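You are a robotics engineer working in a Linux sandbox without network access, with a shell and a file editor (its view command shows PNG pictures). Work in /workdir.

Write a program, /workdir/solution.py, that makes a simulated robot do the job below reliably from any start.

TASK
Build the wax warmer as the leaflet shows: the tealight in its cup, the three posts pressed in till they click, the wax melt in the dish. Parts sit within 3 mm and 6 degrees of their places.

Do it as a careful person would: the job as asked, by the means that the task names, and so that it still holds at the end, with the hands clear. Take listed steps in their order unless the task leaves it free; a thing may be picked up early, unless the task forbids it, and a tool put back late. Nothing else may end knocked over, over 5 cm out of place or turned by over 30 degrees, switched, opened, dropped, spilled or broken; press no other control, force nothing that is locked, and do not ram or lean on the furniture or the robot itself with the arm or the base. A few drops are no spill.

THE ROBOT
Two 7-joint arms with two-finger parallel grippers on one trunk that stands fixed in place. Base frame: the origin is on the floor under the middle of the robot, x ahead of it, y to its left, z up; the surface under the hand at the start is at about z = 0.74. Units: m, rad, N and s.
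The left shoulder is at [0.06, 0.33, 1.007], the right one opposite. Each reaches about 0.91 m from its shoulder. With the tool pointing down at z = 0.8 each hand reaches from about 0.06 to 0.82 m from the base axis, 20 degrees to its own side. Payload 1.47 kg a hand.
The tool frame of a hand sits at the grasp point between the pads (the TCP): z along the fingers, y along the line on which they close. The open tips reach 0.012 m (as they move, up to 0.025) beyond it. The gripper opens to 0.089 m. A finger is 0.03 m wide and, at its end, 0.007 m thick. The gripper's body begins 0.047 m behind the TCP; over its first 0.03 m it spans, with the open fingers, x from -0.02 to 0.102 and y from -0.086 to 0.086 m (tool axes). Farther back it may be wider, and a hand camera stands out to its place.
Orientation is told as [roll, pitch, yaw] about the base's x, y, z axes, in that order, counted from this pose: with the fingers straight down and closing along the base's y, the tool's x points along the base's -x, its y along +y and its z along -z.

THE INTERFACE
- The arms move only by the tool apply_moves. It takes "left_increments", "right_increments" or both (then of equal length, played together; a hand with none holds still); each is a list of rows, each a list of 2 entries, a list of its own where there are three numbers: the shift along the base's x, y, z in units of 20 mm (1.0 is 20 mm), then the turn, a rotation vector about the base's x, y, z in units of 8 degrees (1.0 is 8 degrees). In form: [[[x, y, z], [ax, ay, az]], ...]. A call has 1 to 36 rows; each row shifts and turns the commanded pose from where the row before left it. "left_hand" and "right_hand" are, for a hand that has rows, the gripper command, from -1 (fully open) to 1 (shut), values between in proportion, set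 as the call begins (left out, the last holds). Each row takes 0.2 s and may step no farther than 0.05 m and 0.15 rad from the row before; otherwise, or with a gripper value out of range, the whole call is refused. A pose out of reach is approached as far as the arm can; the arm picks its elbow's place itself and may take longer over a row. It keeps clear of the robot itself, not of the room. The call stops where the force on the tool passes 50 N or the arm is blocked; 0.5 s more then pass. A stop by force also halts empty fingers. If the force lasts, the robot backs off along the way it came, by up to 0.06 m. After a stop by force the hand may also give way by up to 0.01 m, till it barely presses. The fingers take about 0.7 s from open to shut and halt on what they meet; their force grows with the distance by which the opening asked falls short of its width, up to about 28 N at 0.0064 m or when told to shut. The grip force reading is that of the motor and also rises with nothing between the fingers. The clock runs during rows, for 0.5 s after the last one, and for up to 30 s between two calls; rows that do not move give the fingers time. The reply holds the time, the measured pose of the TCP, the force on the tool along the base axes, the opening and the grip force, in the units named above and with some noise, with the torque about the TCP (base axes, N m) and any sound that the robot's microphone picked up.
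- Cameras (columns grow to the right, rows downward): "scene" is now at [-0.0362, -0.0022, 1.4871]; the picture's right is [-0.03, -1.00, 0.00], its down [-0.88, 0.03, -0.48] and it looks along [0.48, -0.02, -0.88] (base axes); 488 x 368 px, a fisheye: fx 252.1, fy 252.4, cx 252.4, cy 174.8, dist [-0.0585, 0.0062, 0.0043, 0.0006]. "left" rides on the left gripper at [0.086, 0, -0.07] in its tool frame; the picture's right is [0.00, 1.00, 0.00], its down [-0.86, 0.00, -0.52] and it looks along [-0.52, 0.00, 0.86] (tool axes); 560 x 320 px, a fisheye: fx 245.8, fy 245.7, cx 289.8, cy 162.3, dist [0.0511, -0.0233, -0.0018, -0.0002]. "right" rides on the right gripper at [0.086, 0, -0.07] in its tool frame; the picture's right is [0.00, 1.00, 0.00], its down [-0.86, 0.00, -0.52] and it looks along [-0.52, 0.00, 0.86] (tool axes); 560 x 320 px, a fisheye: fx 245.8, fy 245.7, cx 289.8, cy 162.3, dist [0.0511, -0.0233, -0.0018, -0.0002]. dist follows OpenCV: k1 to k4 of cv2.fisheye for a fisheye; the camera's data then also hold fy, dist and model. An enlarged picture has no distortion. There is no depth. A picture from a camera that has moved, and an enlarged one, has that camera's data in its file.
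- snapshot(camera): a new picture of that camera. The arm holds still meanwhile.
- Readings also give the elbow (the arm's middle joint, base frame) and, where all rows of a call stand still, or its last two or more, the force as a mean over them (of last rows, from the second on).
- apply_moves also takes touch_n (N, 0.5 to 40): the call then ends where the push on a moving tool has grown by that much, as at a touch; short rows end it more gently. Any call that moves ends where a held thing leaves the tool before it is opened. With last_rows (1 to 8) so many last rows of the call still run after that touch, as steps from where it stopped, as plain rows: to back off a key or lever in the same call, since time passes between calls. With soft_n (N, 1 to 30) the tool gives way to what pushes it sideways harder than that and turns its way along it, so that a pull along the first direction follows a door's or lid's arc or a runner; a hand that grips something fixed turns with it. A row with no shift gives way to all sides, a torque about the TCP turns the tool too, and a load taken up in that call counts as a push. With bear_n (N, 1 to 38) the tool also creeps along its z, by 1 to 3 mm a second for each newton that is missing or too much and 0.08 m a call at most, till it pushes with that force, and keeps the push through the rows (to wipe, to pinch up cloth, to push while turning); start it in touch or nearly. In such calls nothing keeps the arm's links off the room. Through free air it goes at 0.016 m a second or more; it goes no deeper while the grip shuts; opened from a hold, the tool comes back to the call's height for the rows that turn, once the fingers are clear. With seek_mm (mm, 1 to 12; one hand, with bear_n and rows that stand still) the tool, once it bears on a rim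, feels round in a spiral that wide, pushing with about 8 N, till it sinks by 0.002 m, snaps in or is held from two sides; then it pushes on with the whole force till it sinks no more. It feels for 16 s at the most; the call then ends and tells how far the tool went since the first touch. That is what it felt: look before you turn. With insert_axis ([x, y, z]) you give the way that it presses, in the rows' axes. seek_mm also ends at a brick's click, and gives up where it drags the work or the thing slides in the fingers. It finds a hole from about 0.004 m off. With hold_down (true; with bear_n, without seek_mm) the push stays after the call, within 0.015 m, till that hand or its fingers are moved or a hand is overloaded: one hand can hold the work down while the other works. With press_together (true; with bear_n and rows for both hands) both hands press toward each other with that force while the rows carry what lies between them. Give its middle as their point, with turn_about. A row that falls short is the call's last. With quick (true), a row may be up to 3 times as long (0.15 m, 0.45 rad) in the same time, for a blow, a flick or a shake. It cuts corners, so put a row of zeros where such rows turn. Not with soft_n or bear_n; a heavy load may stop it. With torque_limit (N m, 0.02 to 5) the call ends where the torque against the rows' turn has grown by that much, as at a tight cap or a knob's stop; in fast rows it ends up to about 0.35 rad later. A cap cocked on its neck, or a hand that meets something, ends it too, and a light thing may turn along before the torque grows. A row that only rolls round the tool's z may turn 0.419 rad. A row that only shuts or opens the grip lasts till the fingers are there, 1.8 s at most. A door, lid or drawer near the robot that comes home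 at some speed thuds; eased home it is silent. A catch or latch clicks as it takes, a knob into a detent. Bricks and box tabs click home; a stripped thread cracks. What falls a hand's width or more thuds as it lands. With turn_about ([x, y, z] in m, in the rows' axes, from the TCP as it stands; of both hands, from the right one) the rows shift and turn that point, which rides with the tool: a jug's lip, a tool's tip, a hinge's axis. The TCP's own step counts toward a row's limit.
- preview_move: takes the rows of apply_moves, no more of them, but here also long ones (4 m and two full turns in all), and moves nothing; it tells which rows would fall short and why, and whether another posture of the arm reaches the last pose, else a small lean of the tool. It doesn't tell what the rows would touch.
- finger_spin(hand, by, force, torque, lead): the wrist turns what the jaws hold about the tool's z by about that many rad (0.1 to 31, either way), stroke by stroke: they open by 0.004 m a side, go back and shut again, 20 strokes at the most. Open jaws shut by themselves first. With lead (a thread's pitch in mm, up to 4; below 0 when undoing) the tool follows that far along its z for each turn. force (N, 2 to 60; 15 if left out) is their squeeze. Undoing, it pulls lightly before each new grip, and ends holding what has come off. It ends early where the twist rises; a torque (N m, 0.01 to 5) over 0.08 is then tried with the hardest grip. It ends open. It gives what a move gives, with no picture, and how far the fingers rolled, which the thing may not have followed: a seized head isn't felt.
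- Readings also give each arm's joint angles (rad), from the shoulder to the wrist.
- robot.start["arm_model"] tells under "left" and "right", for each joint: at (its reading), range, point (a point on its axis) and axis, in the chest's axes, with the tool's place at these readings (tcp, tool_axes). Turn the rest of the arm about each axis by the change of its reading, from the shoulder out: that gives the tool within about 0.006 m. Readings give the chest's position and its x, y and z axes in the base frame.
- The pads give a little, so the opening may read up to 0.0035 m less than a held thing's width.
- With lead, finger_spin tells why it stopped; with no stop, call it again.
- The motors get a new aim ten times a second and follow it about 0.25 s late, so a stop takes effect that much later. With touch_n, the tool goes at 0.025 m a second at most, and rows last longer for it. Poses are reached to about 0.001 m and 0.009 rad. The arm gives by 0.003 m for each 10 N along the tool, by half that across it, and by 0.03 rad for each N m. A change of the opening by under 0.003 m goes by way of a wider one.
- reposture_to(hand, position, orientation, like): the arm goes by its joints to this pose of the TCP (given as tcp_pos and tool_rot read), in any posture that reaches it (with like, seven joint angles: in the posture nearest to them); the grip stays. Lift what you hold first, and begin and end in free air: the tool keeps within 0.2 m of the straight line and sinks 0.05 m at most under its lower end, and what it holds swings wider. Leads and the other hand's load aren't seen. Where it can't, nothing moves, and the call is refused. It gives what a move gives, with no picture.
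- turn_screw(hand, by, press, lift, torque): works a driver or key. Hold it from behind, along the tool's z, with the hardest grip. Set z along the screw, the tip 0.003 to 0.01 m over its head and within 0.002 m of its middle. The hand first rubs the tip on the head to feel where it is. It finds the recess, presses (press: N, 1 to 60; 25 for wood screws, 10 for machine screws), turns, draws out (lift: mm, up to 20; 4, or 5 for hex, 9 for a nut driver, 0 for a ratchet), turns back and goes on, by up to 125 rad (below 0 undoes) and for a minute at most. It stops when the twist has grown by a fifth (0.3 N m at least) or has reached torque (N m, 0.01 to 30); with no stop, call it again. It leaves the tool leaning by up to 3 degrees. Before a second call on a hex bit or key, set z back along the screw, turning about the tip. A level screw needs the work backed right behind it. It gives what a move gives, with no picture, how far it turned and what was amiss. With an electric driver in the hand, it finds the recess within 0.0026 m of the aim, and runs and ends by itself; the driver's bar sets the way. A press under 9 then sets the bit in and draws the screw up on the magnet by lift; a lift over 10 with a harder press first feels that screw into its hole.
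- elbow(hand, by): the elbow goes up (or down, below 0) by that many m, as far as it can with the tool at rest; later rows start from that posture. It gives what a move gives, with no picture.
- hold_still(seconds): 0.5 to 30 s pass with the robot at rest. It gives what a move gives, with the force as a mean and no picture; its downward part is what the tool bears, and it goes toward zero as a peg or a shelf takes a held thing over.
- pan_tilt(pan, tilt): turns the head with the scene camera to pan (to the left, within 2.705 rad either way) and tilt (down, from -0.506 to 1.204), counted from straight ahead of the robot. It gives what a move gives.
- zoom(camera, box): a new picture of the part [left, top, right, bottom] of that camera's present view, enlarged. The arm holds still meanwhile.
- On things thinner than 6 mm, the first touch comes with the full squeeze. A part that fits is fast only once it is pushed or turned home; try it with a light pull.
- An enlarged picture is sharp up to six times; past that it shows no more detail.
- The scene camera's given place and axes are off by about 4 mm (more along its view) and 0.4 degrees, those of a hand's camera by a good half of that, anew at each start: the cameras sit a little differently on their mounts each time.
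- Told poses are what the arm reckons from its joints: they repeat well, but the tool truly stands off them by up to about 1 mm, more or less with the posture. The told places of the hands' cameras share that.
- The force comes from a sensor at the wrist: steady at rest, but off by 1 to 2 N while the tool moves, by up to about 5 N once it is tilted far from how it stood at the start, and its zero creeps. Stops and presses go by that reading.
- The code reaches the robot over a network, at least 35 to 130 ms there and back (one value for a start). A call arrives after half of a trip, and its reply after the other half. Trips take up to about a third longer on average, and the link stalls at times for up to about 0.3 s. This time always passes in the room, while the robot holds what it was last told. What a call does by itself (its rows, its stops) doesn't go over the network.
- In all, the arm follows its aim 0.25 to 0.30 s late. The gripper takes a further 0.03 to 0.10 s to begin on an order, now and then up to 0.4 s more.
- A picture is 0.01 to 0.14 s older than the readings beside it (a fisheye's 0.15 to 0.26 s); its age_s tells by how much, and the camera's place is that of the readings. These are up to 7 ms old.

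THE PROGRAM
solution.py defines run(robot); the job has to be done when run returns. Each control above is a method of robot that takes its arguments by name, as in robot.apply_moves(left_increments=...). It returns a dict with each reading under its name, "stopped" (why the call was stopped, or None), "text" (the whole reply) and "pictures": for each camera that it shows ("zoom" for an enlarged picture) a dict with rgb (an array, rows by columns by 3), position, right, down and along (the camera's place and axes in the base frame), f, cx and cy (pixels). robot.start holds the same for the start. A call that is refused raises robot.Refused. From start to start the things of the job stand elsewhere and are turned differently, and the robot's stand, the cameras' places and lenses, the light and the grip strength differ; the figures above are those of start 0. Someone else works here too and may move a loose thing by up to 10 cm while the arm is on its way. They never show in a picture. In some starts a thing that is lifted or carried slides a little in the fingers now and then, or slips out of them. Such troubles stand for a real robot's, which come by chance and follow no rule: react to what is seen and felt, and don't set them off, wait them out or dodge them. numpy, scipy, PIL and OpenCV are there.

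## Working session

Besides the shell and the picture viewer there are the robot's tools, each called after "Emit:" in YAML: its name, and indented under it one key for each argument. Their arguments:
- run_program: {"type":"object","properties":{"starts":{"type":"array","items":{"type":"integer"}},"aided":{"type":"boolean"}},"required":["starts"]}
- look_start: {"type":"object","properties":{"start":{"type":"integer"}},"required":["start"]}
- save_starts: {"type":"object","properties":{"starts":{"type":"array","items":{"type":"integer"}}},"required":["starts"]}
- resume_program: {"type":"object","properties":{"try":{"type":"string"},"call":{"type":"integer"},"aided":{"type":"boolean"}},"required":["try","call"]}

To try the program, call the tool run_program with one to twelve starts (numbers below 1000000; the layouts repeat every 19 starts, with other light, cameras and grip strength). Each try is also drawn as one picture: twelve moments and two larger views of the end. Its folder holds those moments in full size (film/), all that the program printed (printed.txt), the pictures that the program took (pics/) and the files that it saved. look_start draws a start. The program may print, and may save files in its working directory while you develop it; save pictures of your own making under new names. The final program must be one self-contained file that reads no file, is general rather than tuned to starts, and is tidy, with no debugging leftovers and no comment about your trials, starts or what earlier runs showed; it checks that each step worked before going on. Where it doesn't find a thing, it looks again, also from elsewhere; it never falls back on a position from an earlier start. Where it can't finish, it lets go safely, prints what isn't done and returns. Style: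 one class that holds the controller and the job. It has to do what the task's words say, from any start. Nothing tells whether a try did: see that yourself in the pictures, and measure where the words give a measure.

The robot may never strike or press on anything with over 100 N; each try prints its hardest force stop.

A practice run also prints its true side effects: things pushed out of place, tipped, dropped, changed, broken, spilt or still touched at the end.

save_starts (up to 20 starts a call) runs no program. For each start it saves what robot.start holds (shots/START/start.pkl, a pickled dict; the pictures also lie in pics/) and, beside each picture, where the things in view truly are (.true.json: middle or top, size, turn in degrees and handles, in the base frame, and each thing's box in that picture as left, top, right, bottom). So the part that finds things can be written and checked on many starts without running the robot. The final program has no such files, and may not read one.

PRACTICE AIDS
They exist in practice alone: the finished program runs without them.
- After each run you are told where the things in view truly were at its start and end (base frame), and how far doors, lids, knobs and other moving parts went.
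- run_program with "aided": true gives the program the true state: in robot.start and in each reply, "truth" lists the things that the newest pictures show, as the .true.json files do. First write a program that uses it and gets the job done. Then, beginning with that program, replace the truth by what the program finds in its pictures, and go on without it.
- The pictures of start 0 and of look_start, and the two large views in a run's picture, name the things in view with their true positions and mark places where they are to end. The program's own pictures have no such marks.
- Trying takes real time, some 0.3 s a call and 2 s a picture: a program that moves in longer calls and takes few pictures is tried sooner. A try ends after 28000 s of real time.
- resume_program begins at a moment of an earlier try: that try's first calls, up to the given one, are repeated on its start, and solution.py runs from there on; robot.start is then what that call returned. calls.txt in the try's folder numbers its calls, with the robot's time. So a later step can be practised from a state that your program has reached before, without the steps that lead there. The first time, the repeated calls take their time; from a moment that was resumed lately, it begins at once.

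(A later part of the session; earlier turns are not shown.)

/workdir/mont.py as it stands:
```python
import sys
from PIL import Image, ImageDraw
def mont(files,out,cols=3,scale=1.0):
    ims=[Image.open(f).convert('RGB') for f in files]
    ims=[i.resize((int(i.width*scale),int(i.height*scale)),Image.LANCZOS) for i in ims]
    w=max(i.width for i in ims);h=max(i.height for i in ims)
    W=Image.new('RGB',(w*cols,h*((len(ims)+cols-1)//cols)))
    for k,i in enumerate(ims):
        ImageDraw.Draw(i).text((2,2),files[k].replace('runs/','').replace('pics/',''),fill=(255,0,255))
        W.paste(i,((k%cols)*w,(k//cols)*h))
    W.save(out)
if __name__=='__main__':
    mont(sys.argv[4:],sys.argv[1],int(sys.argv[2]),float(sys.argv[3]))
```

```bash
cd /workdir && cat src/g_job.py
```

```text
# ---------------------------------------------------------------------------- the controller and the job

HANDS = {"left": 1, "right": -1}
ORDER = ("cup", "tealight", "post", "post", "post", "ring", "dish", "melt")
SEATS = {"cup": [(0, 0, 26)], "tealight": [(0, 0, 29.4)], "post": triple(44, 26.3), "ring": [(0, 0, 104.3)],
         "dish": [(0, 0, 107.3)], "melt": [(0, 0, 118.3)]}
FOUND = 0.33
APPROACH = 0.025
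TRIES = 7


class Setback(Exception):
    """A step didn't work out; the message says how."""


class WaxWarmerJob:
    def __init__(self, robot):
        self.robot = robot
        self.readings = dict(robot.start)
        chest = pose(robot.start["chest position"], np.transpose(robot.start["chest axes"]))
        self.arms = {hand: make_arm(robot.start["arm_model"][hand], chest) for hand in HANDS}
        self.aim = {hand: self.tool(hand) for hand in HANDS}
        self.bias = {hand: np.zeros(3) for hand in HANDS}
        self.corrections = {camera: np.eye(4) for camera in ("scene", *HANDS)}
        self.parked = set()
        self.sounds = ""
        self.relief = np.full(CHART_CELLS.shape[:2], TABLE_Z)
        self.base, *self.parts = (Record(kind=kind, frame=None, seat=None, decoys=[], failed=[])
                                  for kind in ("base", *ORDER))
        self.holders = []

    # ------------------------------------------------------------------------ moving

    def call(self, control, **arguments):
        try:
            reply = getattr(self.robot, control)(**arguments)
        except self.robot.Refused as refusal:
            raise Setback(f"{control} was refused: {refusal}") from refusal
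        self.readings.update(reply)
        self.sounds += str(reply.get("heard") or "")
        return reply

    def tool(self, hand):
        turn = Rotation.from_euler("xyz", self.readings[f"{hand}_tool_rot"]).as_matrix() @ np.diag([-1, 1, -1])
        return pose(self.readings[f"{hand}_tcp_pos"], turn)

    def opening(self, hand):
        return self.readings[f"{hand}_grip_width"]

    def can_follow(self, hand, path):
        joints = np.array(self.readings[f"{hand}_joint angles"])
        return joints_after(self.arms[hand], joints, [self.aim[hand], *path]) is not None

    def move(self, hand, path, step=0.04, opening=None, touch=None):
        """Leads the tool along a path. Tells whether it got there without touching anything."""
        poses = [self.aim[hand], *steps_along([self.aim[hand]] + [shifted(goal, -self.bias[hand]) for goal in path], step)]
        poses += [poses[-1]] * (2 if path else 5)
        options = {} if touch is None else {"touch_n": touch}
        if opening is not None:
            options[f"{hand}_hand"] = float(np.clip(1 - 2 * opening / WIDEST, -1, 1))
        for first in range(0, len(poses) - 1, 36):
            leg = poses[first:first + 37]
            rows = [[(shift / 0.02).tolist(), (np.degrees(turn) / 8).tolist()] for shift, turn in map(difference, leg, leg[1:])]
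            stopped = self.call("apply_moves", **{f"{hand}_increments": rows}, **options)["stopped"]
            if stopped:
                self.aim[hand] = self.tool(hand)
                if touch is None or "left the tool" in stopped:
                    raise Setback(stopped)
                return False
            self.aim[hand] = leg[-1]
        miss = np.linalg.norm(difference(self.aim[hand], self.tool(hand))[0])
        if miss > 0.005 and touch is None:
            self.aim[hand] = self.tool(hand)
            raise Setback(f"the {hand} hand fell short")
        if miss < 0.002:
            self.aim[hand] = between(self.aim[hand], self.tool(hand), 0.25)
        return True

    def travel(self, hand, goal, opening):
        body = gripper_points(max(opening, round(self.opening(hand), 2)))
        self.move(hand, self.route(self.aim[hand], goal, body), opening=opening)

    def park(self, hand):
        """Brings the arm to a known posture beside the work, out of the scene camera's way."""
        if hand in self.parked:
            return
        goal = hand_pose((0.5, 0.42 * HANDS[hand], 1.08), 0, 35)
        self.bias[hand] = np.zeros(3)
        rise = 1.0 - self.aim[hand][2, 3]
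        with suppress(Setback):
            if rise > 0:
                self.move(hand, [shifted(self.aim[hand], UP * min(rise, 0.14)), goal])
        orientation = Rotation.from_matrix(goal[:3, :3] @ np.diag([-1, 1, -1])).as_euler("xyz")
        self.call("reposture_to", hand=hand, position=goal[:3, 3].tolist(), orientation=orientation.tolist(),
                  like=[0, -0.4, 0, 2.3, 0, 0.9, 0])
        self.aim[hand] = self.tool(hand)
        self.parked.add(hand)

    def work_with(self, hand):
        for other in HANDS.keys() - {hand}:
            self.park(other)
        self.parked.discard(hand)

    # ------------------------------------------------------------------------ what stands where

    def assembly(self):
        """The shape of the base with the parts that are seated on it."""
        return sum((placed(SHAPES[part.kind], part.seat) for part in self.parts if part.seat is not None), SHAPES["base"])

    def obstacles(self, ignoring=None):
        things = [(SHAPES["holder"], frame) for frame in self.holders]
        for part in (self.base, *self.parts):
            if part is not ignoring and part.frame is not None and part.seat is None:
                things.append((self.assembly() if part is self.base else SHAPES[part.kind], part.frame))
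        return things

    def floor(self, points):
        cells = np.clip((points[..., :2] - CHART_CORNER) / CELL + 0.5, 0, np.array(self.relief.shape) - 1).astype(int)
        return self.relief[cells[..., 0], cells[..., 1]]

    def is_clear(self, points, ignoring, margin, floor_margin):
        if np.any(points[:, 2] < np.maximum(self.floor(points) + floor_margin, TABLE_Z + 0.5 * MM)):
            return False
        for shape, frame in self.obstacles(ignoring):
            near = points[np.sum((points - frame[:3, 3]) ** 2, axis=1) < 0.16 ** 2]
            if len(near) and distance_to(shape, transform(inverse(frame), near)).min() < margin:
                return False
        return True

    def route(self, start, goal, body, ignoring=None):
        """A straight path for a body of points that arches over whatever stands in its way."""
        line = [start, *steps_along([start, goal], 0.025)]
        lifts = [next((lift for lift in np.arange(0, 0.25, 0.01)
                       if self.is_clear(transform(tool, body) + lift * UP, ignoring, 0.018, 0.012)), 0.25) for tool in line]
        lifts = ndimage.maximum_filter1d(lifts, 3)
        lifts = np.minimum(np.maximum.accumulate(lifts), np.maximum.accumulate(lifts[::-1])[::-1])
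        return [shifted(tool, lift * UP) for tool, lift in zip(line, lifts)] + [goal]

    # ------------------------------------------------------------------------ looking

    def zoom(self, camera, frame, middle, radius):
        """An enlarged view of the ball round a point, from a camera that stands at that frame."""
        whole = make_view(self.robot.start["pictures"][camera])
        whole.frame = frame @ self.corrections[camera]
        size = np.array(whole.rgb.shape[1::-1])
        half = min(whole.focal[0] * np.arctan2(radius, np.linalg.norm(middle - frame[:3, 3])), size.min() / 2 - 1)
        centre = np.clip(project(whole, middle), half, size - half)
        reply = self.call("zoom", camera=camera, box=np.concatenate([centre - half, centre + half]).tolist())
        return make_view(reply["pictures"]["zoom"], self.corrections[camera])

    def hand_view(self, hand, middle, radius):
        """Also notes how far the tool, judged by its camera's place, stands off its reading."""
        view = self.zoom(hand, self.tool(hand) @ CAMERA_MOUNT, middle, radius)
        view.tool = view.frame @ inverse(CAMERA_MOUNT @ self.corrections[hand])
        view.screens = [finger_screen(view.tool, self.opening(hand))]
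        self.bias[hand] = difference(self.tool(hand), view.tool)[0]
        return view

    def seen_past(self, view, part):
        """The view with everything but the part marked as standing in the way."""
        screens = view.screens + [shape_screen(*thing) for thing in self.obstacles(part)[len(self.holders):]]
        return Record(**{**vars(view), "screens": screens})

    def calibrate_hand_camera(self, hand):
        """Finds how the camera truly sits from where it sees the open fingers."""
        self.move(hand, [], opening=WIDEST)
        for _ in range(3):
            view = make_view(self.call("zoom", camera=hand, box=[150, 140, 430, 320])["pictures"]["zoom"])
            tool = view.frame @ inverse(CAMERA_MOUNT)
            seen, score = refine(open_finger_outline(), tool, view, freedom(3, 0.25), pivot=view.frame[:3, 3],
                                 widths=(24, 16, 8, 4, 2, 1.5, 1, 1))
            self.note("calibrate", hand, score)  # DEBUG
            if score > 0.6:
                self.corrections[hand] = inverse(view.frame) @ tool @ inverse(seen) @ view.frame
                return

    def scene_views(self):
        for hand in HANDS:
            self.park(hand)
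        picture = self.call("snapshot", camera="scene")["pictures"]["scene"]
        tiles = [self.zoom("scene", make_view(picture).frame, np.array([0.56, side, TABLE_Z]), 0.29)
                 for side in (0.35, -0.35, 0.0)]
        return [make_view(picture, self.corrections["scene"]), *tiles]

    def spot(self, part, views, tint, others):
        """Looks for a part wherever the others aren't. Notes its rough pose and tells whether it shows."""
        others = [other for other in others if other is not part and other.frame is not None]
        allowed = (self.relief < TABLE_Z + 0.02) & (np.abs(CHART_CELLS - (0.6, 0)) < (0.36, 0.62)).all(axis=-1)
        allowed &= ~covered_by(others, views[0].frame[:3, 3])
        taken = [transform(other.frame, middle_of(other.kind)) for other in others] + part.decoys
        best, best_score = None, FOUND
        for spot in likely_spots(tint, part.kind, allowed, 8):
            point = np.append(spot, TABLE_Z + 0.005)
            view = min((view for view in views if view.dist is None),
                       key=lambda view: np.linalg.norm(project(view, point) - len(view.rgb) / 2))
            frame, score = locate(part.kind, view, point, 0.055 if part.kind == "post" else 0.025)
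            middle = transform(frame, middle_of(part.kind))
            if score > best_score and all(np.linalg.norm(middle - other) > 0.025 for other in taken):
                best, best_score = self.rested(part.kind, frame, view, [self.floor(middle + np.array(triple(10, 0)) * MM).max()], 0.02), score
            if best_score > 0.5:
                break
        part.frame = part.frame if best is None else best
        self.note("spot", part.kind, best_score, part=part)  # DEBUG
        return best is not None

    def rested(self, kind, frame, view, levels, tolerance):
        """The pose slid along the line of sight onto the nearest of the levels, if one is near."""
        lowest = transform(frame, skin(kind))[:, 2].min()
        levels = [TABLE_Z] if 12 < angle(frame[:3, 2], UP) < 45 else levels
        rise = min((level - lowest for level in levels), key=abs)
        ray = transform(frame, middle_of(kind)) - view.frame[:3, 3]
        return shifted(frame, ray * rise / ray[2]) if abs(rise) < tolerance else frame

    def go_look(self, hands, target, distance, part):
        """Brings one of the hands to where its camera has a free view of the target."""
        for hand, further in product(hands, (0, 0.06)):
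            for tool in look_poses(self.arms[hand], target, distance + further):
                view = self.seen_past(Record(frame=tool @ CAMERA_MOUNT, screens=[]), part)
                if (screened(view, target + np.array(triple(15, 10)) * MM).sum() <= (1 if further else 0)
                        and self.is_clear(transform(tool, gripper_points(WIDEST)), None, 0.02, 0.03)
                        and self.can_follow(hand, [tool])):
                    self.work_with(hand)
                    self.travel(hand, tool, WIDEST)
                    return hand
        raise Setback(f"no hand gets a view of the {part.kind}")

    def nearest_hands(self, *points):
        return sorted(HANDS, key=lambda hand: sum(np.linalg.norm(point - self.arms[hand].points[0]) ** 6 for point in points))

    def inspect(self, part, hands):
        """Measures a part's pose from close by. Gives the hand that looked, or None if it isn't there."""
        middle = transform(part.frame, middle_of(part.kind))
        hand = self.go_look(hands, middle, 0.22 if part is self.base else 0.2, part)
        size = np.hypot(*extent(part.kind) / (1, 2))
        view = self.seen_past(self.hand_view(hand, middle, size + 0.03), part)
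        frame, score = locate(part.kind, view, middle, 0.03)
        self.note("inspect", hand, part.kind, score, part=Record(kind=part.kind, frame=frame), view=view)  # DEBUG
        if score < FOUND:
            part.decoys = part.decoys[-1:] + [middle]
            return None
        part.frame = self.rested(part.kind, frame, view, [TABLE_Z, TABLE_Z + BOARD_THICKNESS], 0.0045)
        return hand

    def find(self, part):
        """Looks for a part from the head and, failing that, with the hands. Gives the hand that saw it."""
        def confirmed():
            return self.inspect(part, self.nearest_hands(part.frame[:3, 3], self.base.frame[:3, 3]))

        for _ in range(3):
            if not self.survey(part):
                break
            if hand := confirmed():
                return hand
        places = [np.array([ahead, side, TABLE_Z]) for ahead, side in product((0.7, 0.45), (0, -0.22, 0.22, -0.44, 0.44))]
        if part.frame is not None:
            last = np.append(part.frame[:2, 3], TABLE_Z)
            places = [last] + sorted(places, key=lambda place: np.linalg.norm(place - last))
        part.decoys = []
        for place in places:
            with suppress(Setback):
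                view = self.hand_view(self.go_look(self.nearest_hands(place), place, 0.3, part), place, 0.2)
                if self.spot(part, [view], chart([view]), self.parts) and (hand := confirmed()):
                    return hand
        raise Setback(f"the {part.kind} is nowhere to be seen")

    def survey(self, wanted):
        """Checks from the head what has moved. Tells whether the wanted part is in view."""
        views = self.scene_views()
        tint = chart(views)
        self.relief = relief(tint, covered_by([self.base], views[0].frame[:3, 3]))
        lost = [part for part in (self.base, *self.parts) if part.seat is None and not self.still_there(part, views)]
        return all([self.spot(part, views, tint, [self.base, *self.parts]) or part is not wanted for part in lost])

    def still_there(self, part, views):
        if part.frame is None or any(np.linalg.norm(decoy - part.frame[:3, 3]) < 0.05 for decoy in part.decoys):
            return False
        view = min(views[1:], key=lambda view: np.linalg.norm(project(view, part.frame[:3, 3]) - len(view.rgb) / 2))
        return search(part.kind, [part.frame], self.seen_past(view, part), 0.008, freedom(2, 2))[1] > FOUND

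    def measure_base(self, hand, part):
        """Renews the base's pose from where the hand is now."""
        top = max([26 * MM] + [other.seat[2] for other in self.parts if other.seat is not None])
        view = self.seen_past(self.hand_view(hand, transform(self.base.frame, UP * (top + 26 * MM) / 2), 0.085), self.base)
        frame, score = search("base", [self.base.frame], view, 0.012, freedom((3, 3, 1), (0.15, 0.15, 3)), self.assembly())
        self.note("base", score, part=Record(kind="base", frame=frame), view=view, shape=self.assembly())  # DEBUG
        if score < FOUND:
            raise Setback("the base isn't where it was")
        self.base.frame = frame

    def measure_grasp(self, hand, part, grasp):
        """Where the tool is in the held part's frame, as the part may have slid in the fingers."""
        middle = transform(self.tool(hand) @ inverse(grasp), middle_of(part.kind))
        view = self.hand_view(hand, middle, np.hypot(*extent(part.kind) / (1, 2)) + 0.02)
        expected, axes = view.tool @ inverse(grasp), view.tool[:3, :3]
        pivot = transform(view.tool, UP * 0.012)
        frame, score = search(part.kind, [expected], view, 0.002, freedom((0.7, 0.5, 0.7), 0.7, axes))
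        guesses = [twisted(expected, np.append(-UP * sunk, axes[:, 1] * swing), pivot)
                   for sunk, swing in product((-0.004, 0, 0.004, 0.009), np.radians(np.arange(-28, 29, 7)))]
        slid, slid_score = search(part.kind, guesses, view, 0.008, freedom((4, 1, 4), (1, 6, 0.7), axes))
        self.note("held", score, slid_score, np.round(difference(expected, frame)[0] / MM, 1), np.round(np.degrees(difference(expected, frame)[1]), 1), np.round(difference(expected, slid)[0] / MM, 1), np.round(np.degrees(difference(expected, slid)[1]), 1), part=Record(kind=part.kind, frame=slid), view=view)  # DEBUG
        part.frame = slid if slid_score > max(score + 0.04, FOUND) else frame
        return inverse(part.frame) @ view.tool

    # ------------------------------------------------------------------------ planning

    def placements(self, kind, goal, grasp):
        """The tool poses that put a part down at a goal, raised where the fingers must stay higher."""
        fingertips = transform(grasp, pad_points(KINDS[kind].width * MM))[:, 2].min()
        gap = max(0.0, KINDS[kind].guard * MM - fingertips) if goal.seat is not None else 0.0
        frame = goal.frame if goal.seat is None else self.base.frame @ pose(goal.seat + gap * UP)
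        return frame @ turns_of(KINDS[kind].step) @ grasp, gap

    def fits(self, part, tool, play, strict):
        """Whether the gripper has room to close and open there."""
        width = KINDS[part.kind].width * MM
        points = np.concatenate([pad_points(width), gripper_points(width + play)])
        return self.is_clear(transform(tool, points), part, *((play / 2 - 2.6 * MM, 0.5 * MM) if strict else (-0.3 * MM, -4 * MM)))

    def plan(self, part, goals, hands):
        """The easiest hand, grasp, goal and placement by which the part gets to one of the goals."""
        poses, costs = grasps(part.kind)
        picks = part.frame @ poses
        for failed in part.failed:
            costs = costs + 4.0 * (np.abs(picks[:, :3, 1] @ failed[:3, 1]) > 0.93)
        for goal, strict, hand in product(goals, (True, False), hands):
            efforts = costs + strain(self.arms[hand], picks)
            usable = [k for k in np.flatnonzero(np.isfinite(efforts)) if self.fits(part, picks[k], 0.011, strict)]
            if not usable:
                continue
            places = np.array([self.placements(part.kind, goal, poses[k])[0] for k in usable])
            efforts = efforts[usable, None] + strain(self.arms[hand], places)
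            verdicts, followed = {}, 0
            for row, column in zip(*np.unravel_index(np.argsort(efforts, axis=None), efforts.shape)):
                if np.isinf(efforts[row, column]) or followed > 150:
                    break
                pick, place = picks[usable[row]], places[row, column]
                key = tuple(np.round(place, 4).flat)
                if key not in verdicts:
                    verdicts[key] = self.fits(part, place, 0.006, strict) and self.can_follow(hand, [shifted(place, 0.05 * UP), place])
                if verdicts[key]:
                    followed += 1
                    if self.can_follow(hand, [shifted(pick, 0.05 * UP), pick, shifted(place, 0.05 * UP), place]):
                        self.note("plan", hand, strict, followed, round(efforts[row, column], 1), "lean", round(angle(-pick[:3, 2], UP)), round(angle(-place[:3, 2], UP)), "cost", costs[usable[row]])  # DEBUG
                        return Record(hand=hand, grasp=poses[usable[row]], goal=goal, place=place)
        return None

    def seats_for(self, part):
        """The free seats for a part on the base, those farthest from the robot first."""
        seats = [seat for seat in np.array(SEATS[part.kind]) * MM
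                 if not any(np.array_equal(seat, other.seat) for other in self.parts)]
        return [Record(seat=seat) for seat in sorted(seats, key=lambda seat: -transform(self.base.frame, seat)[0])]

    def free_places(self, part):
        """Goals on the bare table, within easy reach of both hands, to put a part down for a new grip."""
        radius, height = extent(part.kind)
        lying = part.kind == "post" or part.frame[2, 2] < -0.5
        goals = []
        for ahead, side in product((0.42, 0.5, 0.58), (0, -0.08, 0.08, -0.16, 0.16)):
            spot = np.array([ahead, side, TABLE_Z])
            if self.is_clear(spot + skin("base") + 0.003 * UP, part, 0.02, 0.0):
                for attitude in list(attitudes(part.kind, [90]))[::4] if lying else [yawed(0), yawed(60)]:
                    goals.append(Record(seat=None, frame=shifted(attitude, spot - UP * transform(attitude, skin(part.kind))[:, 2].min())))
        return goals[:12]

    # ------------------------------------------------------------------------ handling a part

    def pick_up(self, hand, part, grasp):
        width = KINDS[part.kind].width * MM
        away = APPROACH * (part.frame[:3, 2] if part.frame[2, 2] > 0.7 else UP)
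        self.travel(hand, shifted(part.frame @ grasp, away), width + 0.011)
        middle = transform(part.frame, middle_of(part.kind))
        view = self.seen_past(self.hand_view(hand, middle, np.hypot(*extent(part.kind) / (1, 2)) + 0.015), part)
        frame, score = search(part.kind, [part.frame], view, 0.004, freedom((1, 1, 0.3), 0.7))
        self.note("check", score, part=Record(kind=part.kind, frame=frame), view=view)  # DEBUG
        if score < FOUND:
            raise Setback(f"the {part.kind} has moved")
        part.frame = frame
        part.failed.append(frame @ grasp)
        if not self.move(hand, [shifted(frame @ grasp, 0.8 * away), frame @ grasp], step=0.004, touch=5):
            raise Setback(f"the fingers met something beside the {part.kind}")
        self.move(hand, [], opening=0.0)
        self.note("grip", self.opening(hand), self.readings[f"{hand}_grip_force"], np.round(difference(frame @ grasp, shifted(self.tool(hand), self.bias[hand]))[0] / MM, 1))  # DEBUG
        self.check_hold(hand, part)
        part.failed.pop()
        self.move(hand, [shifted(frame @ grasp, away)], step=0.008)

    def holds(self, hand, part):
        return self.readings[f"{hand}_grip_force"] > 5 and abs(self.opening(hand) + MM - KINDS[part.kind].width * MM) < 0.004

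    def check_hold(self, hand, part):
        if not self.holds(hand, part):
            raise Setback(f"the {part.kind} isn't between the fingers")

    def carry(self, hand, part, grasp, place):
        """Takes the held part low over the table, and up and over its goal at the end."""
        body = np.concatenate([gripper_points(KINDS[part.kind].width * MM), transform(inverse(grasp), skin(part.kind))])
        level = shifted(place, UP * (self.aim[hand][2, 3] - place[2, 3]))
        self.move(hand, self.route(self.aim[hand], level, body, part)[:-1] + [shifted(place, APPROACH * UP)], step=0.025)
        self.check_hold(hand, part)

    def line_up(self, hand, part, plan):
        """Looks at the held part and at its goal till the one is right above the other."""
        for _ in range(4):
            plan.grasp = self.measure_grasp(hand, part, plan.grasp)
            if plan.goal.seat is not None:
                self.measure_base(hand, part)
            places, gap = self.placements(part.kind, plan.goal, plan.grasp)
            places = sorted(places, key=lambda place: np.linalg.norm(difference(plan.place, place)[1]))
            place = next((place for place in places
                          if self.fits(part, place, 0.006, False) and self.can_follow(hand, [place])), None)
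            if place is None:
                raise Setback(f"the {part.kind} can't be put in as it is held")
            shift, turn = np.linalg.norm(difference(plan.place, place), axis=1)
            plan.place = place
            if shift < 0.005 and turn < 0.07:
                return gap
            self.carry(hand, part, plan.grasp, place)
        raise Setback(f"the {part.kind} keeps shifting")

    def put_down(self, hand, part, plan):
        """Lowers the held part onto its goal by feel; a post is pressed till it clicks."""
        self.carry(hand, part, plan.grasp, plan.place)
        clicks = part.kind == "post" and plan.goal.seat is not None
        for attempt in range(4):
            gap = self.line_up(hand, part, plan)
            self.sounds = ""
            self.move(hand, [shifted(plan.place, 0.018 * UP)], step=0.004)
            beyond = 0.0 if gap > MM else 0.006 if clicks else 0.002
            free = self.move(hand, [shifted(plan.place, -beyond * UP)], step=0.002, touch=7 + 2 * attempt if clicks else 4)
            short = self.tool(hand)[2, 3] + self.bias[hand][2] - plan.place[2, 3]
            self.note("down", free, "gap", round(gap / MM, 1), "short", round(short / MM, 1), self.sounds, self.readings[f"{hand}_contact_force"])  # DEBUG
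            if "snap" in self.sounds or "click" in self.sounds or (short < 0.0025 and not clicks):
                break
            if not self.move(hand, [shifted(plan.place, APPROACH * UP)], step=0.002, touch=4) and short < 0.0025:
                break
        else:
            raise Setback(f"the {part.kind} doesn't go in")
        self.let_go(hand)

    def let_go(self, hand):
        self.move(hand, [], opening=self.opening(hand) + 0.0065)
        self.move(hand, [shifted(self.aim[hand], self.bias[hand] + 0.055 * UP)], step=0.012)

    def check_seated(self, hand, part, seat):
        """Looks whether the part sits at its seat."""
        part.frame = self.base.frame @ pose(seat)
        middle = transform(part.frame, middle_of(part.kind))
        hand = self.go_look([hand, *HANDS], middle, 0.2, part)
        self.measure_base(hand, part)
        expected = self.base.frame @ pose(seat)
        view = self.seen_past(self.hand_view(hand, middle, np.hypot(*extent(part.kind) / (1, 2)) + 0.02), part)
        frame, score = search(part.kind, expected @ turns_of(KINDS[part.kind].step)[:3], view, 0.006, freedom((3, 3, 1), 3))
        shift, tilt = frame[:3, 3] - expected[:3, 3], angle(frame[:3, 2], expected[:3, 2])
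        self.note("seated", score, np.round(shift / MM, 1), round(tilt, 1), part=Record(kind=part.kind, frame=frame), view=view)  # DEBUG
        if score < FOUND or np.linalg.norm(shift) > 0.0028 or tilt > 5:
            raise Setback(f"the {part.kind} doesn't sit right")
        part.seat = seat

    def install(self, part):
        """One go at bringing a part to its seat, or to where it can be gripped better."""
        hand = self.find(part)
        hands = sorted(HANDS, key=lambda other: other != hand)
        plan = self.plan(part, self.seats_for(part), hands) or self.plan(part, self.free_places(part), hands)
        if plan is None:
            raise Setback(f"the {part.kind} can't be gripped where it is")
        self.work_with(plan.hand)
        try:
            self.pick_up(plan.hand, part, plan.grasp)
            self.put_down(plan.hand, part, plan)
        except Setback:
            self.put_aside(plan.hand, part, plan.grasp)
            raise
        if plan.goal.seat is not None:
            self.check_seated(plan.hand, part, plan.goal.seat)

    def put_aside(self, hand, part, grasp):
        """Frees the hand after a setback."""
        self.let_go(hand)

    # ------------------------------------------------------------------------ the whole job

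    def get_ready(self):
        for hand in HANDS:
            self.park(hand)
            self.calibrate_hand_camera(hand)
        self.call("pan_tilt", pan=0, tilt=0.85)
        views = self.scene_views()
        self.relief = relief(chart(views), covered_by([], None))
        if self.spot(self.base, views, chart(views), []):
            rough = self.base.frame
            if self.inspect(self.base, self.nearest_hands(rough[:3, 3])):
                self.corrections["scene"] = pose(difference(rough, self.base.frame)[0] @ views[0].frame[:3, :3])
        self.survey(self.base)
        self.holders = [part.frame for part in self.parts if part.kind == "post" and part.frame is not None]

    def build(self):
        self.get_ready()
        for part in self.parts:
            for _ in range(TRIES):
                try:
                    self.install(part)
                except Setback as setback:
                    print(f"Setback: {setback}")
                    self.note("SETBACK", setback)  # DEBUG
                if part.seat is not None:
                    break
            else:
                break
        missing = [part.kind for part in self.parts if part.seat is None]
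        print(f"Not done: {', '.join(missing)} not in place." if missing else "The wax warmer is built.")
        for hand in HANDS:
            self.park(hand)


def run(robot):
    WaxWarmerJob(robot).build()
```

```bash
cd /workdir; cat dev.py; ls runs; ls runs/018_start4 | head -100; cat runs/018_start4/log.txt | cut -c1-220
```

```text
import pickle,sys,glob,time,json
for f in sorted(glob.glob('/workdir/src/[a-g]_*.py')): exec(compile(open(f).read(),f,'exec'))
np.set_printoptions(precision=4,suppress=True,linewidth=200)
def draw(view,items,scale=1,gamma=1):
    im=(255*(np.clip(view.rgb,0,255)/255)**gamma).astype(np.uint8)
    im=cv2.resize(im,None,fx=scale,fy=scale,interpolation=cv2.INTER_CUBIC)
    for k,(sh,fr) in enumerate(items):
        _,px,n=seen_edges(sh,fr,view)
        for p in px: cv2.circle(im,tuple(int(a) for a in np.round(((p+0.5)*scale-0.5)*16)),16,[(0,255,0),(0,0,255),(255,0,0)][k%3],-1,cv2.LINE_AA,4)
    return im
def sheet(ims,cols,name='pics/m.png',size=None):
    if size: ims=[cv2.resize(i,(size,size),interpolation=cv2.INTER_AREA) for i in ims]
    ims=list(ims)+[ims[0]*0]*(-len(ims)%cols)
    cv2.imwrite(name,np.vstack([np.hstack(ims[i:i+cols]) for i in range(0,len(ims),cols)])[...,::-1])
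NAMES={'warmer base':'base','amber candle cup':'cup','white tealight':'tealight','three-armed ring':'ring','melt dish':'dish','flower wax melt':'melt','brass post':'post'}
def true_pose(t):
    k=NAMES[t['name']]; F=pose(t['centre'])@yawed(t['yaw']+(90 if k in('base','ring') else 0))
    return F@pose((-0.011 if k=='ring' else 0,0,-t['size'][2]/2))
def data(s): return pickle.load(open(glob.glob(f'/workdir/runs/0[01][901]_start{s}/d.pkl')[0],'rb'))
002_start0
003_start1
004_start1
005_start1
006_start1
007_start7
008_start17
009_start14
009_start17
009_start5
009_start8
010_start0
010_start1
010_start10
010_start11
010_start12
010_start13
010_start2
010_start3
010_start4
010_start6
010_start7
010_start9
011_start15
011_start16
011_start18
012_start17
013_start17
014_start17
015_start17
016_start17
017_start17
018_start18
018_start2
018_start4
018_start9
calls.txt
film
film.png
log.txt
pics
printed.txt
solution.py
v001_inspect.jpg
v002_inspect.jpg
v003_check.jpg
v004_held.jpg
v005_base.jpg
v006_base.jpg
v007_seated.jpg
v008_inspect.jpg
v009_check.jpg
v010_held.jpg
v011_base.jpg
v012_base.jpg
v013_seated.jpg
v014_inspect.jpg
v015_check.jpg
v016_held.jpg
v017_base.jpg
v018_base.jpg
v019_seated.jpg
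v020_inspect.jpg
v021_check.jpg
v022_held.jpg
v023_base.jpg
v024_held.jpg
v025_base.jpg
v026_held.jpg
v027_base.jpg
v028_held.jpg
v029_base.jpg
v030_held.jpg
v031_base.jpg
v032_held.jpg
v033_base.jpg
v034_inspect.jpg
v035_inspect.jpg
v036_inspect.jpg
v037_inspect.jpg
v038_inspect.jpg
v039_inspect.jpg
v040_inspect.jpg
v041_inspect.jpg
4s c3 calibrate left 0.91
10s c7 calibrate right 0.92
15s c12 spot base 0.61 | err [-6.3 -8.6  0.4] tilt 0.3 0 yaw -0.7
19s c14 inspect right base 0.77 | err [-0.  -2.2 -1.1] tilt 0.2 0 yaw -0.7 v001
27s c20 spot cup 0.65 | err [-7.8  0.6  5.6] tilt 5.8 14
29s c20 spot tealight 0.58 | err [-0.5 -1.3  1.3] tilt 3.8 0
32s c20 spot post 0.62 | err [ 1.7 -2.7 -0.5] tilt 0.4 0
34s c20 spot post 0.59 | err [ 1.6 -2.5 -0.5] tilt 0.2 0
36s c20 spot post 0.62 | err [ 1.5 -2.9 -0.4] tilt 0.6 0
41s c20 spot ring 0.71 | err [-5.6 -2.3  7.6] tilt 10.7 11 yaw 0.0
43s c20 spot dish 0.63 | err [-8.7  3.   8.8] tilt 2.5 3
44s c20 spot melt 0.79 | err [-2.2 -2.3  0.4] tilt 1.5 0 yaw 22.4
58s c26 inspect right cup 0.73 | err [ 0.1 -0.6 -0.4] tilt 14.4 14 v002
59s c26 plan right True 14 2.8 lean 23 15 cost 0.0
63s c28 check 0.77 | err [ 0.1  0.1 -0.4] tilt 14.6 14 v003
65s c30 grip 0.0456 25.7 [-0.  -0.2  0.1]
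71s c33 held 0.74 0.74 [-0.3 -0.1 -0.1] [-0.3  0.1 -0. ] [-0.3 -0.1 -0.1] [-0.3  0.1 -0.1] | err [ 0.5 -0.9  0.3] tilt 0.3 0 v004
72s c34 base 0.65 | err [ 0.1 -0.2 -0.3] tilt 0.1 0 yaw -0.6 v005
76s c36 down True gap 2.0 short -0.3  [0.0, -0.2, -0.3]
81s c40 base 0.7 | err [ 0.7 -1.7 -0.8] tilt 0.2 0 yaw -0.7 v006
82s c41 seated 0.72 [ 0.4 -0.1  0.2] 0.2 | err [ 0.1 -1.8 -0.2] tilt 0.1 0 v007
97s c49 inspect right tealight 0.68 | err [ 0.2 -0.9 -0.1] tilt 0.7 0 v008
97s c49 plan right True 1 1.0 lean 14 15 cost 0.0
100s c51 check 0.71 | err [ 0.1 -0.7 -0. ] tilt 0.4 0 v009
102s c53 grip 0.0376 26.0 [ 0.6  0.  -0.1]
107s c56 held 0.66 0.66 [-0.6 -0.2 -0.1] [ 0.   0.1 -0. ] [-0.6 -0.2 -0.1] [0.  0.1 0. ] | err [-0.6 -0.4 -0.4] tilt 0.3 1 v010
108s c57 base 0.63 | err [-0.1 -0.4 -0.4] tilt 0.2 0 yaw -0.5 v011
112s c59 down True gap 4.4 short -0.1  [0.0, 0.0, -0.2]
118s c63 base 0.63 | err [ 0.9 -1.6 -1.1] tilt 0.4 0 yaw -0.6 v012
119s c64 seated 0.89 [ 0.4 -1.   0.7] 0.3 | err [ 0.3 -2.5 -0.7] tilt 0.4 0 v013
134s c72 inspect right post 0.7 | err [ 1.  -1.6 -1.8] tilt 0.5 0 v014
134s c72 plan right True 1 4.6 lean 30 30 cost 0.0
137s c74 check 0.69 | err [ 0.1 -2.  -0.5] tilt 0.6 0 v015
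140s c76 grip 0.01 25.5 [-0.   0.2  0. ]
146s c79 held 0.47 0.48 [0.6 0.2 0. ] [ 0.2 -0.3  0. ] [-18.1  -5.9  -0.6] [-4.1 12.8 -0.2] | err [-8.1 -4.  -2.7] tilt 13.9 0 v016
147s c80 base 0.56 | err [ 0.1 -0.7  0.2] tilt 0.2 0 yaw -0.5 v017
151s c82 heard snap
151s c82 down False gap 0.0 short -0.9 snap [-0.2, 0.4, 0.5]
156s c86 base 0.6 | err [ 0.1 -1.8 -1.1] tilt 0.6 0 yaw -0.4 v018
157s c87 seated 0.53 [ 0.2 -0.4 -0.4] 0.4 | err [ 0.9 -2.5 -2.2] tilt 0.4 0 v019
168s c95 inspect right post 0.69 | err [ 0.8 -1.3 -2.5] tilt 0.7 0 v020
169s c95 plan right True 1 3.5 lean 29 30 cost 0.0
172s c97 check 0.62 | err [ 0.4 -1.  -0.5] tilt 0.2 0 v021
174s c99 grip 0.01 25.4 [0.3 0.7 0.3]
178s c102 held 0.39 0.47 [-1.  -0.6 -0.2] [-0.   0.3  0. ] [-21. -14.   3.] [-8.6 12.9 -0.1] | err [-10.6  -8.3   0.6] tilt 16.0 1 v022
180s c103 base 0.57 | err [-0.1 -1.3 -0.3] tilt 0.1 0 yaw -0.7 v023
182s c105 held 0.36 0.72 [ 0.4  2.4 -0.1] [-0.3  0.4  0. ] [ 0.1  0.4 -1.5] [-1.   2.   0.1] | err [-9.2 -7.5 -4.2] tilt 2.6 15 v024
183s c106 base 0.57 | err [-0.6 -1.5 -0.3] tilt 0.1 0 yaw -0.6 v025
186s c108 held 0.33 0.66 [ 0.2  1.3 -0.1] [-0.2  0.7 -0. ] [-0.1  0.4 -0. ] [0.2 0.1 0.1] | err [-7.2 -9.1 -5.3] tilt 0.3 17 v026
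187s c109 base 0.57 | err [-0.5 -1.9 -0.4] tilt 0.2 0 yaw -0.3 v027
190s c111 down True gap 0.0 short -5.9  [-0.1, -0.3, -0.2]
195s c113 held 0.69 0.7 [ 0.  -0.4  0. ] [-0.3 -0.   0. ] [ 0.  -0.6 -0.1] [-0.4 -0.1 -0.1] | err [-7.  -9.5 -5.2] tilt 0.6 17 v028
196s c114 base 0.57 | err [-0.5 -1.9 -0.1] tilt 0.2 0 yaw -0.1 v029
200s c116 down True gap 0.0 short -6.1  [0.3, -0.6, -0.5]
205s c118 held 0.71 0.69 [ 0.1 -0.2 -0.1] [-0.1 -0.   0. ] [ 0.  -0.1 -2.3] [-0. -0. -0.] | err [-6.4 -8.9 -6.8] tilt 0.5 17 v030
206s c119 base 0.57 | err [-0.8 -2.1  0.1] tilt 0.2 0 yaw -0.1 v031
210s c121 down True gap 0.0 short -6.7  [0.1, -0.4, -0.1]
214s c123 held 0.71 0.71 [ 0.  -0.2  0. ] [-0.2 -0.   0. ] [ 0.  -0.2  0.1] [-0.1 -0.  -0. ] | err [-6.5 -9.5 -4.7] tilt 0.3 18 v032
216s c124 base 0.55 | err [-0.9 -2.   0.1] tilt 0.2 0 yaw 0.3 v033
220s c126 down True gap 0.0 short -6.6  [-0.1, -0.1, 0.6]
226s c129 SETBACK the post doesn't go in
243s c135 spot post 0.33 | err [-20.5 -23.6  65.2] tilt 0.3 53
261s c137 spot post 0.33 | err [-20.5 -23.6  65.2] tilt 0.3 53
277s c139 spot post 0.65 | err [ 34.6 -39.9  14.5] tilt 0.2 53
283s c141 inspect right post 0.05718606597757125 | err [-15.   30.6 -22.3] tilt 1.1 0 v034
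291s c143 spot post 0.33 | err [ 34.6 -39.9  14.5] tilt 0.2 53
305s c145 spot post 0.33 | err [ 34.6 -39.9  14.5] tilt 0.2 53
325s c149 spot post 0.33 | err [ 34.6 -39.9  14.5] tilt 0.2 53
342s c153 spot post 0.33 | err [ 34.6 -39.9  14.5] tilt 0.2 53
360s c157 spot post 0.33 | err [ 34.6 -39.9  14.5] tilt 0.2 53
378s c161 spot post 0.33 | err [ 34.6 -39.9  14.5] tilt 0.2 53
399s c165 spot post 0.33 | err [ 34.6 -39.9  14.5] tilt 0.2 53
414s c167 spot post 0.33 | err [ 34.6 -39.9  14.5] tilt 0.2 53
414s c167 SETBACK the post is nowhere to be seen
435s c173 spot post 0.33 | err [ 34.6 -39.9  14.5] tilt 0.2 53
448s c175 spot post 0.76 | err [ 13.6  40.  -27.5] tilt 0.1 0
455s c177 inspect right post 0.06349477069652061 | err [-23.   34.6 -23.7] tilt 0.3 0 v035
459s c179 spot post 0.51 | err [ 14.5 -14.2 -22.5] tilt 94.6 53
461s c181 inspect right post 0.47 | err [ -0.5 -11.8 -15.5] tilt 80.6 53 v036
462s c181 SETBACK the post can't be gripped where it is
475s c189 inspect right post 0.39 | err [-25.4 -24.8 -23.9] tilt 92.8 53 v037
475s c189 SETBACK the post can't be gripped where it is
492s c195 spot post 0.33 | err [-25.3 -24.5 -24.6] tilt 92.8 53
509s c197 spot post 0.66 | err [ 35.2 -39.8  14.5] tilt 0.1 53
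515s c199 inspect right post 0.06709506908618176 | err [-22.5  36.2 -23.9] tilt 0.4 0 v038
519s c201 spot post 0.51 | err [ 14.5 -14.3 -22.2] tilt 95.2 53
522s c203 inspect right post 0.49 | err [ -0.3 -12.2 -15.3] tilt 80.1 53 v039
523s c203 SETBACK the post can't be gripped where it is
536s c211 inspect right post 0.33 | err [-11.6  -6.7 -16.6] tilt 85.1 53 v040
536s c211 SETBACK the post can't be gripped where it is
549s c219 inspect right post 0.45 | err [-18.5 -23.3 -28.2] tilt 99.2 53 v041
549s c219 SETBACK the post can't be gripped where it is
```

```bash
cd /workdir && python mont.py pics/m.png 3 0.7 runs/018_start4/v016* runs/018_start4/v021* runs/018_start4/v022* runs/018_start4/v024* runs/018_start4/v028* runs/018_start4/v023*; ls runs/018_start4/pics | head -30; ls runs/018_start4/pics | wc -l
```

```text
000_left.json
000_left.png
000_right.json
000_right.png
000_scene.json
000_scene.png
004_zoom.json
004_zoom.png
009_zoom.json
009_zoom.png
011_scene.json
011_scene.png
012_zoom.json
012_zoom.png
013_zoom.json
013_zoom.png
014_zoom.json
014_zoom.png
017_zoom.json
017_zoom.png
020_scene.json
020_scene.png
021_zoom.json
021_zoom.png
022_zoom.json
022_zoom.png
023_zoom.json
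023_zoom.png
024_scene.json
024_scene.png
216
```

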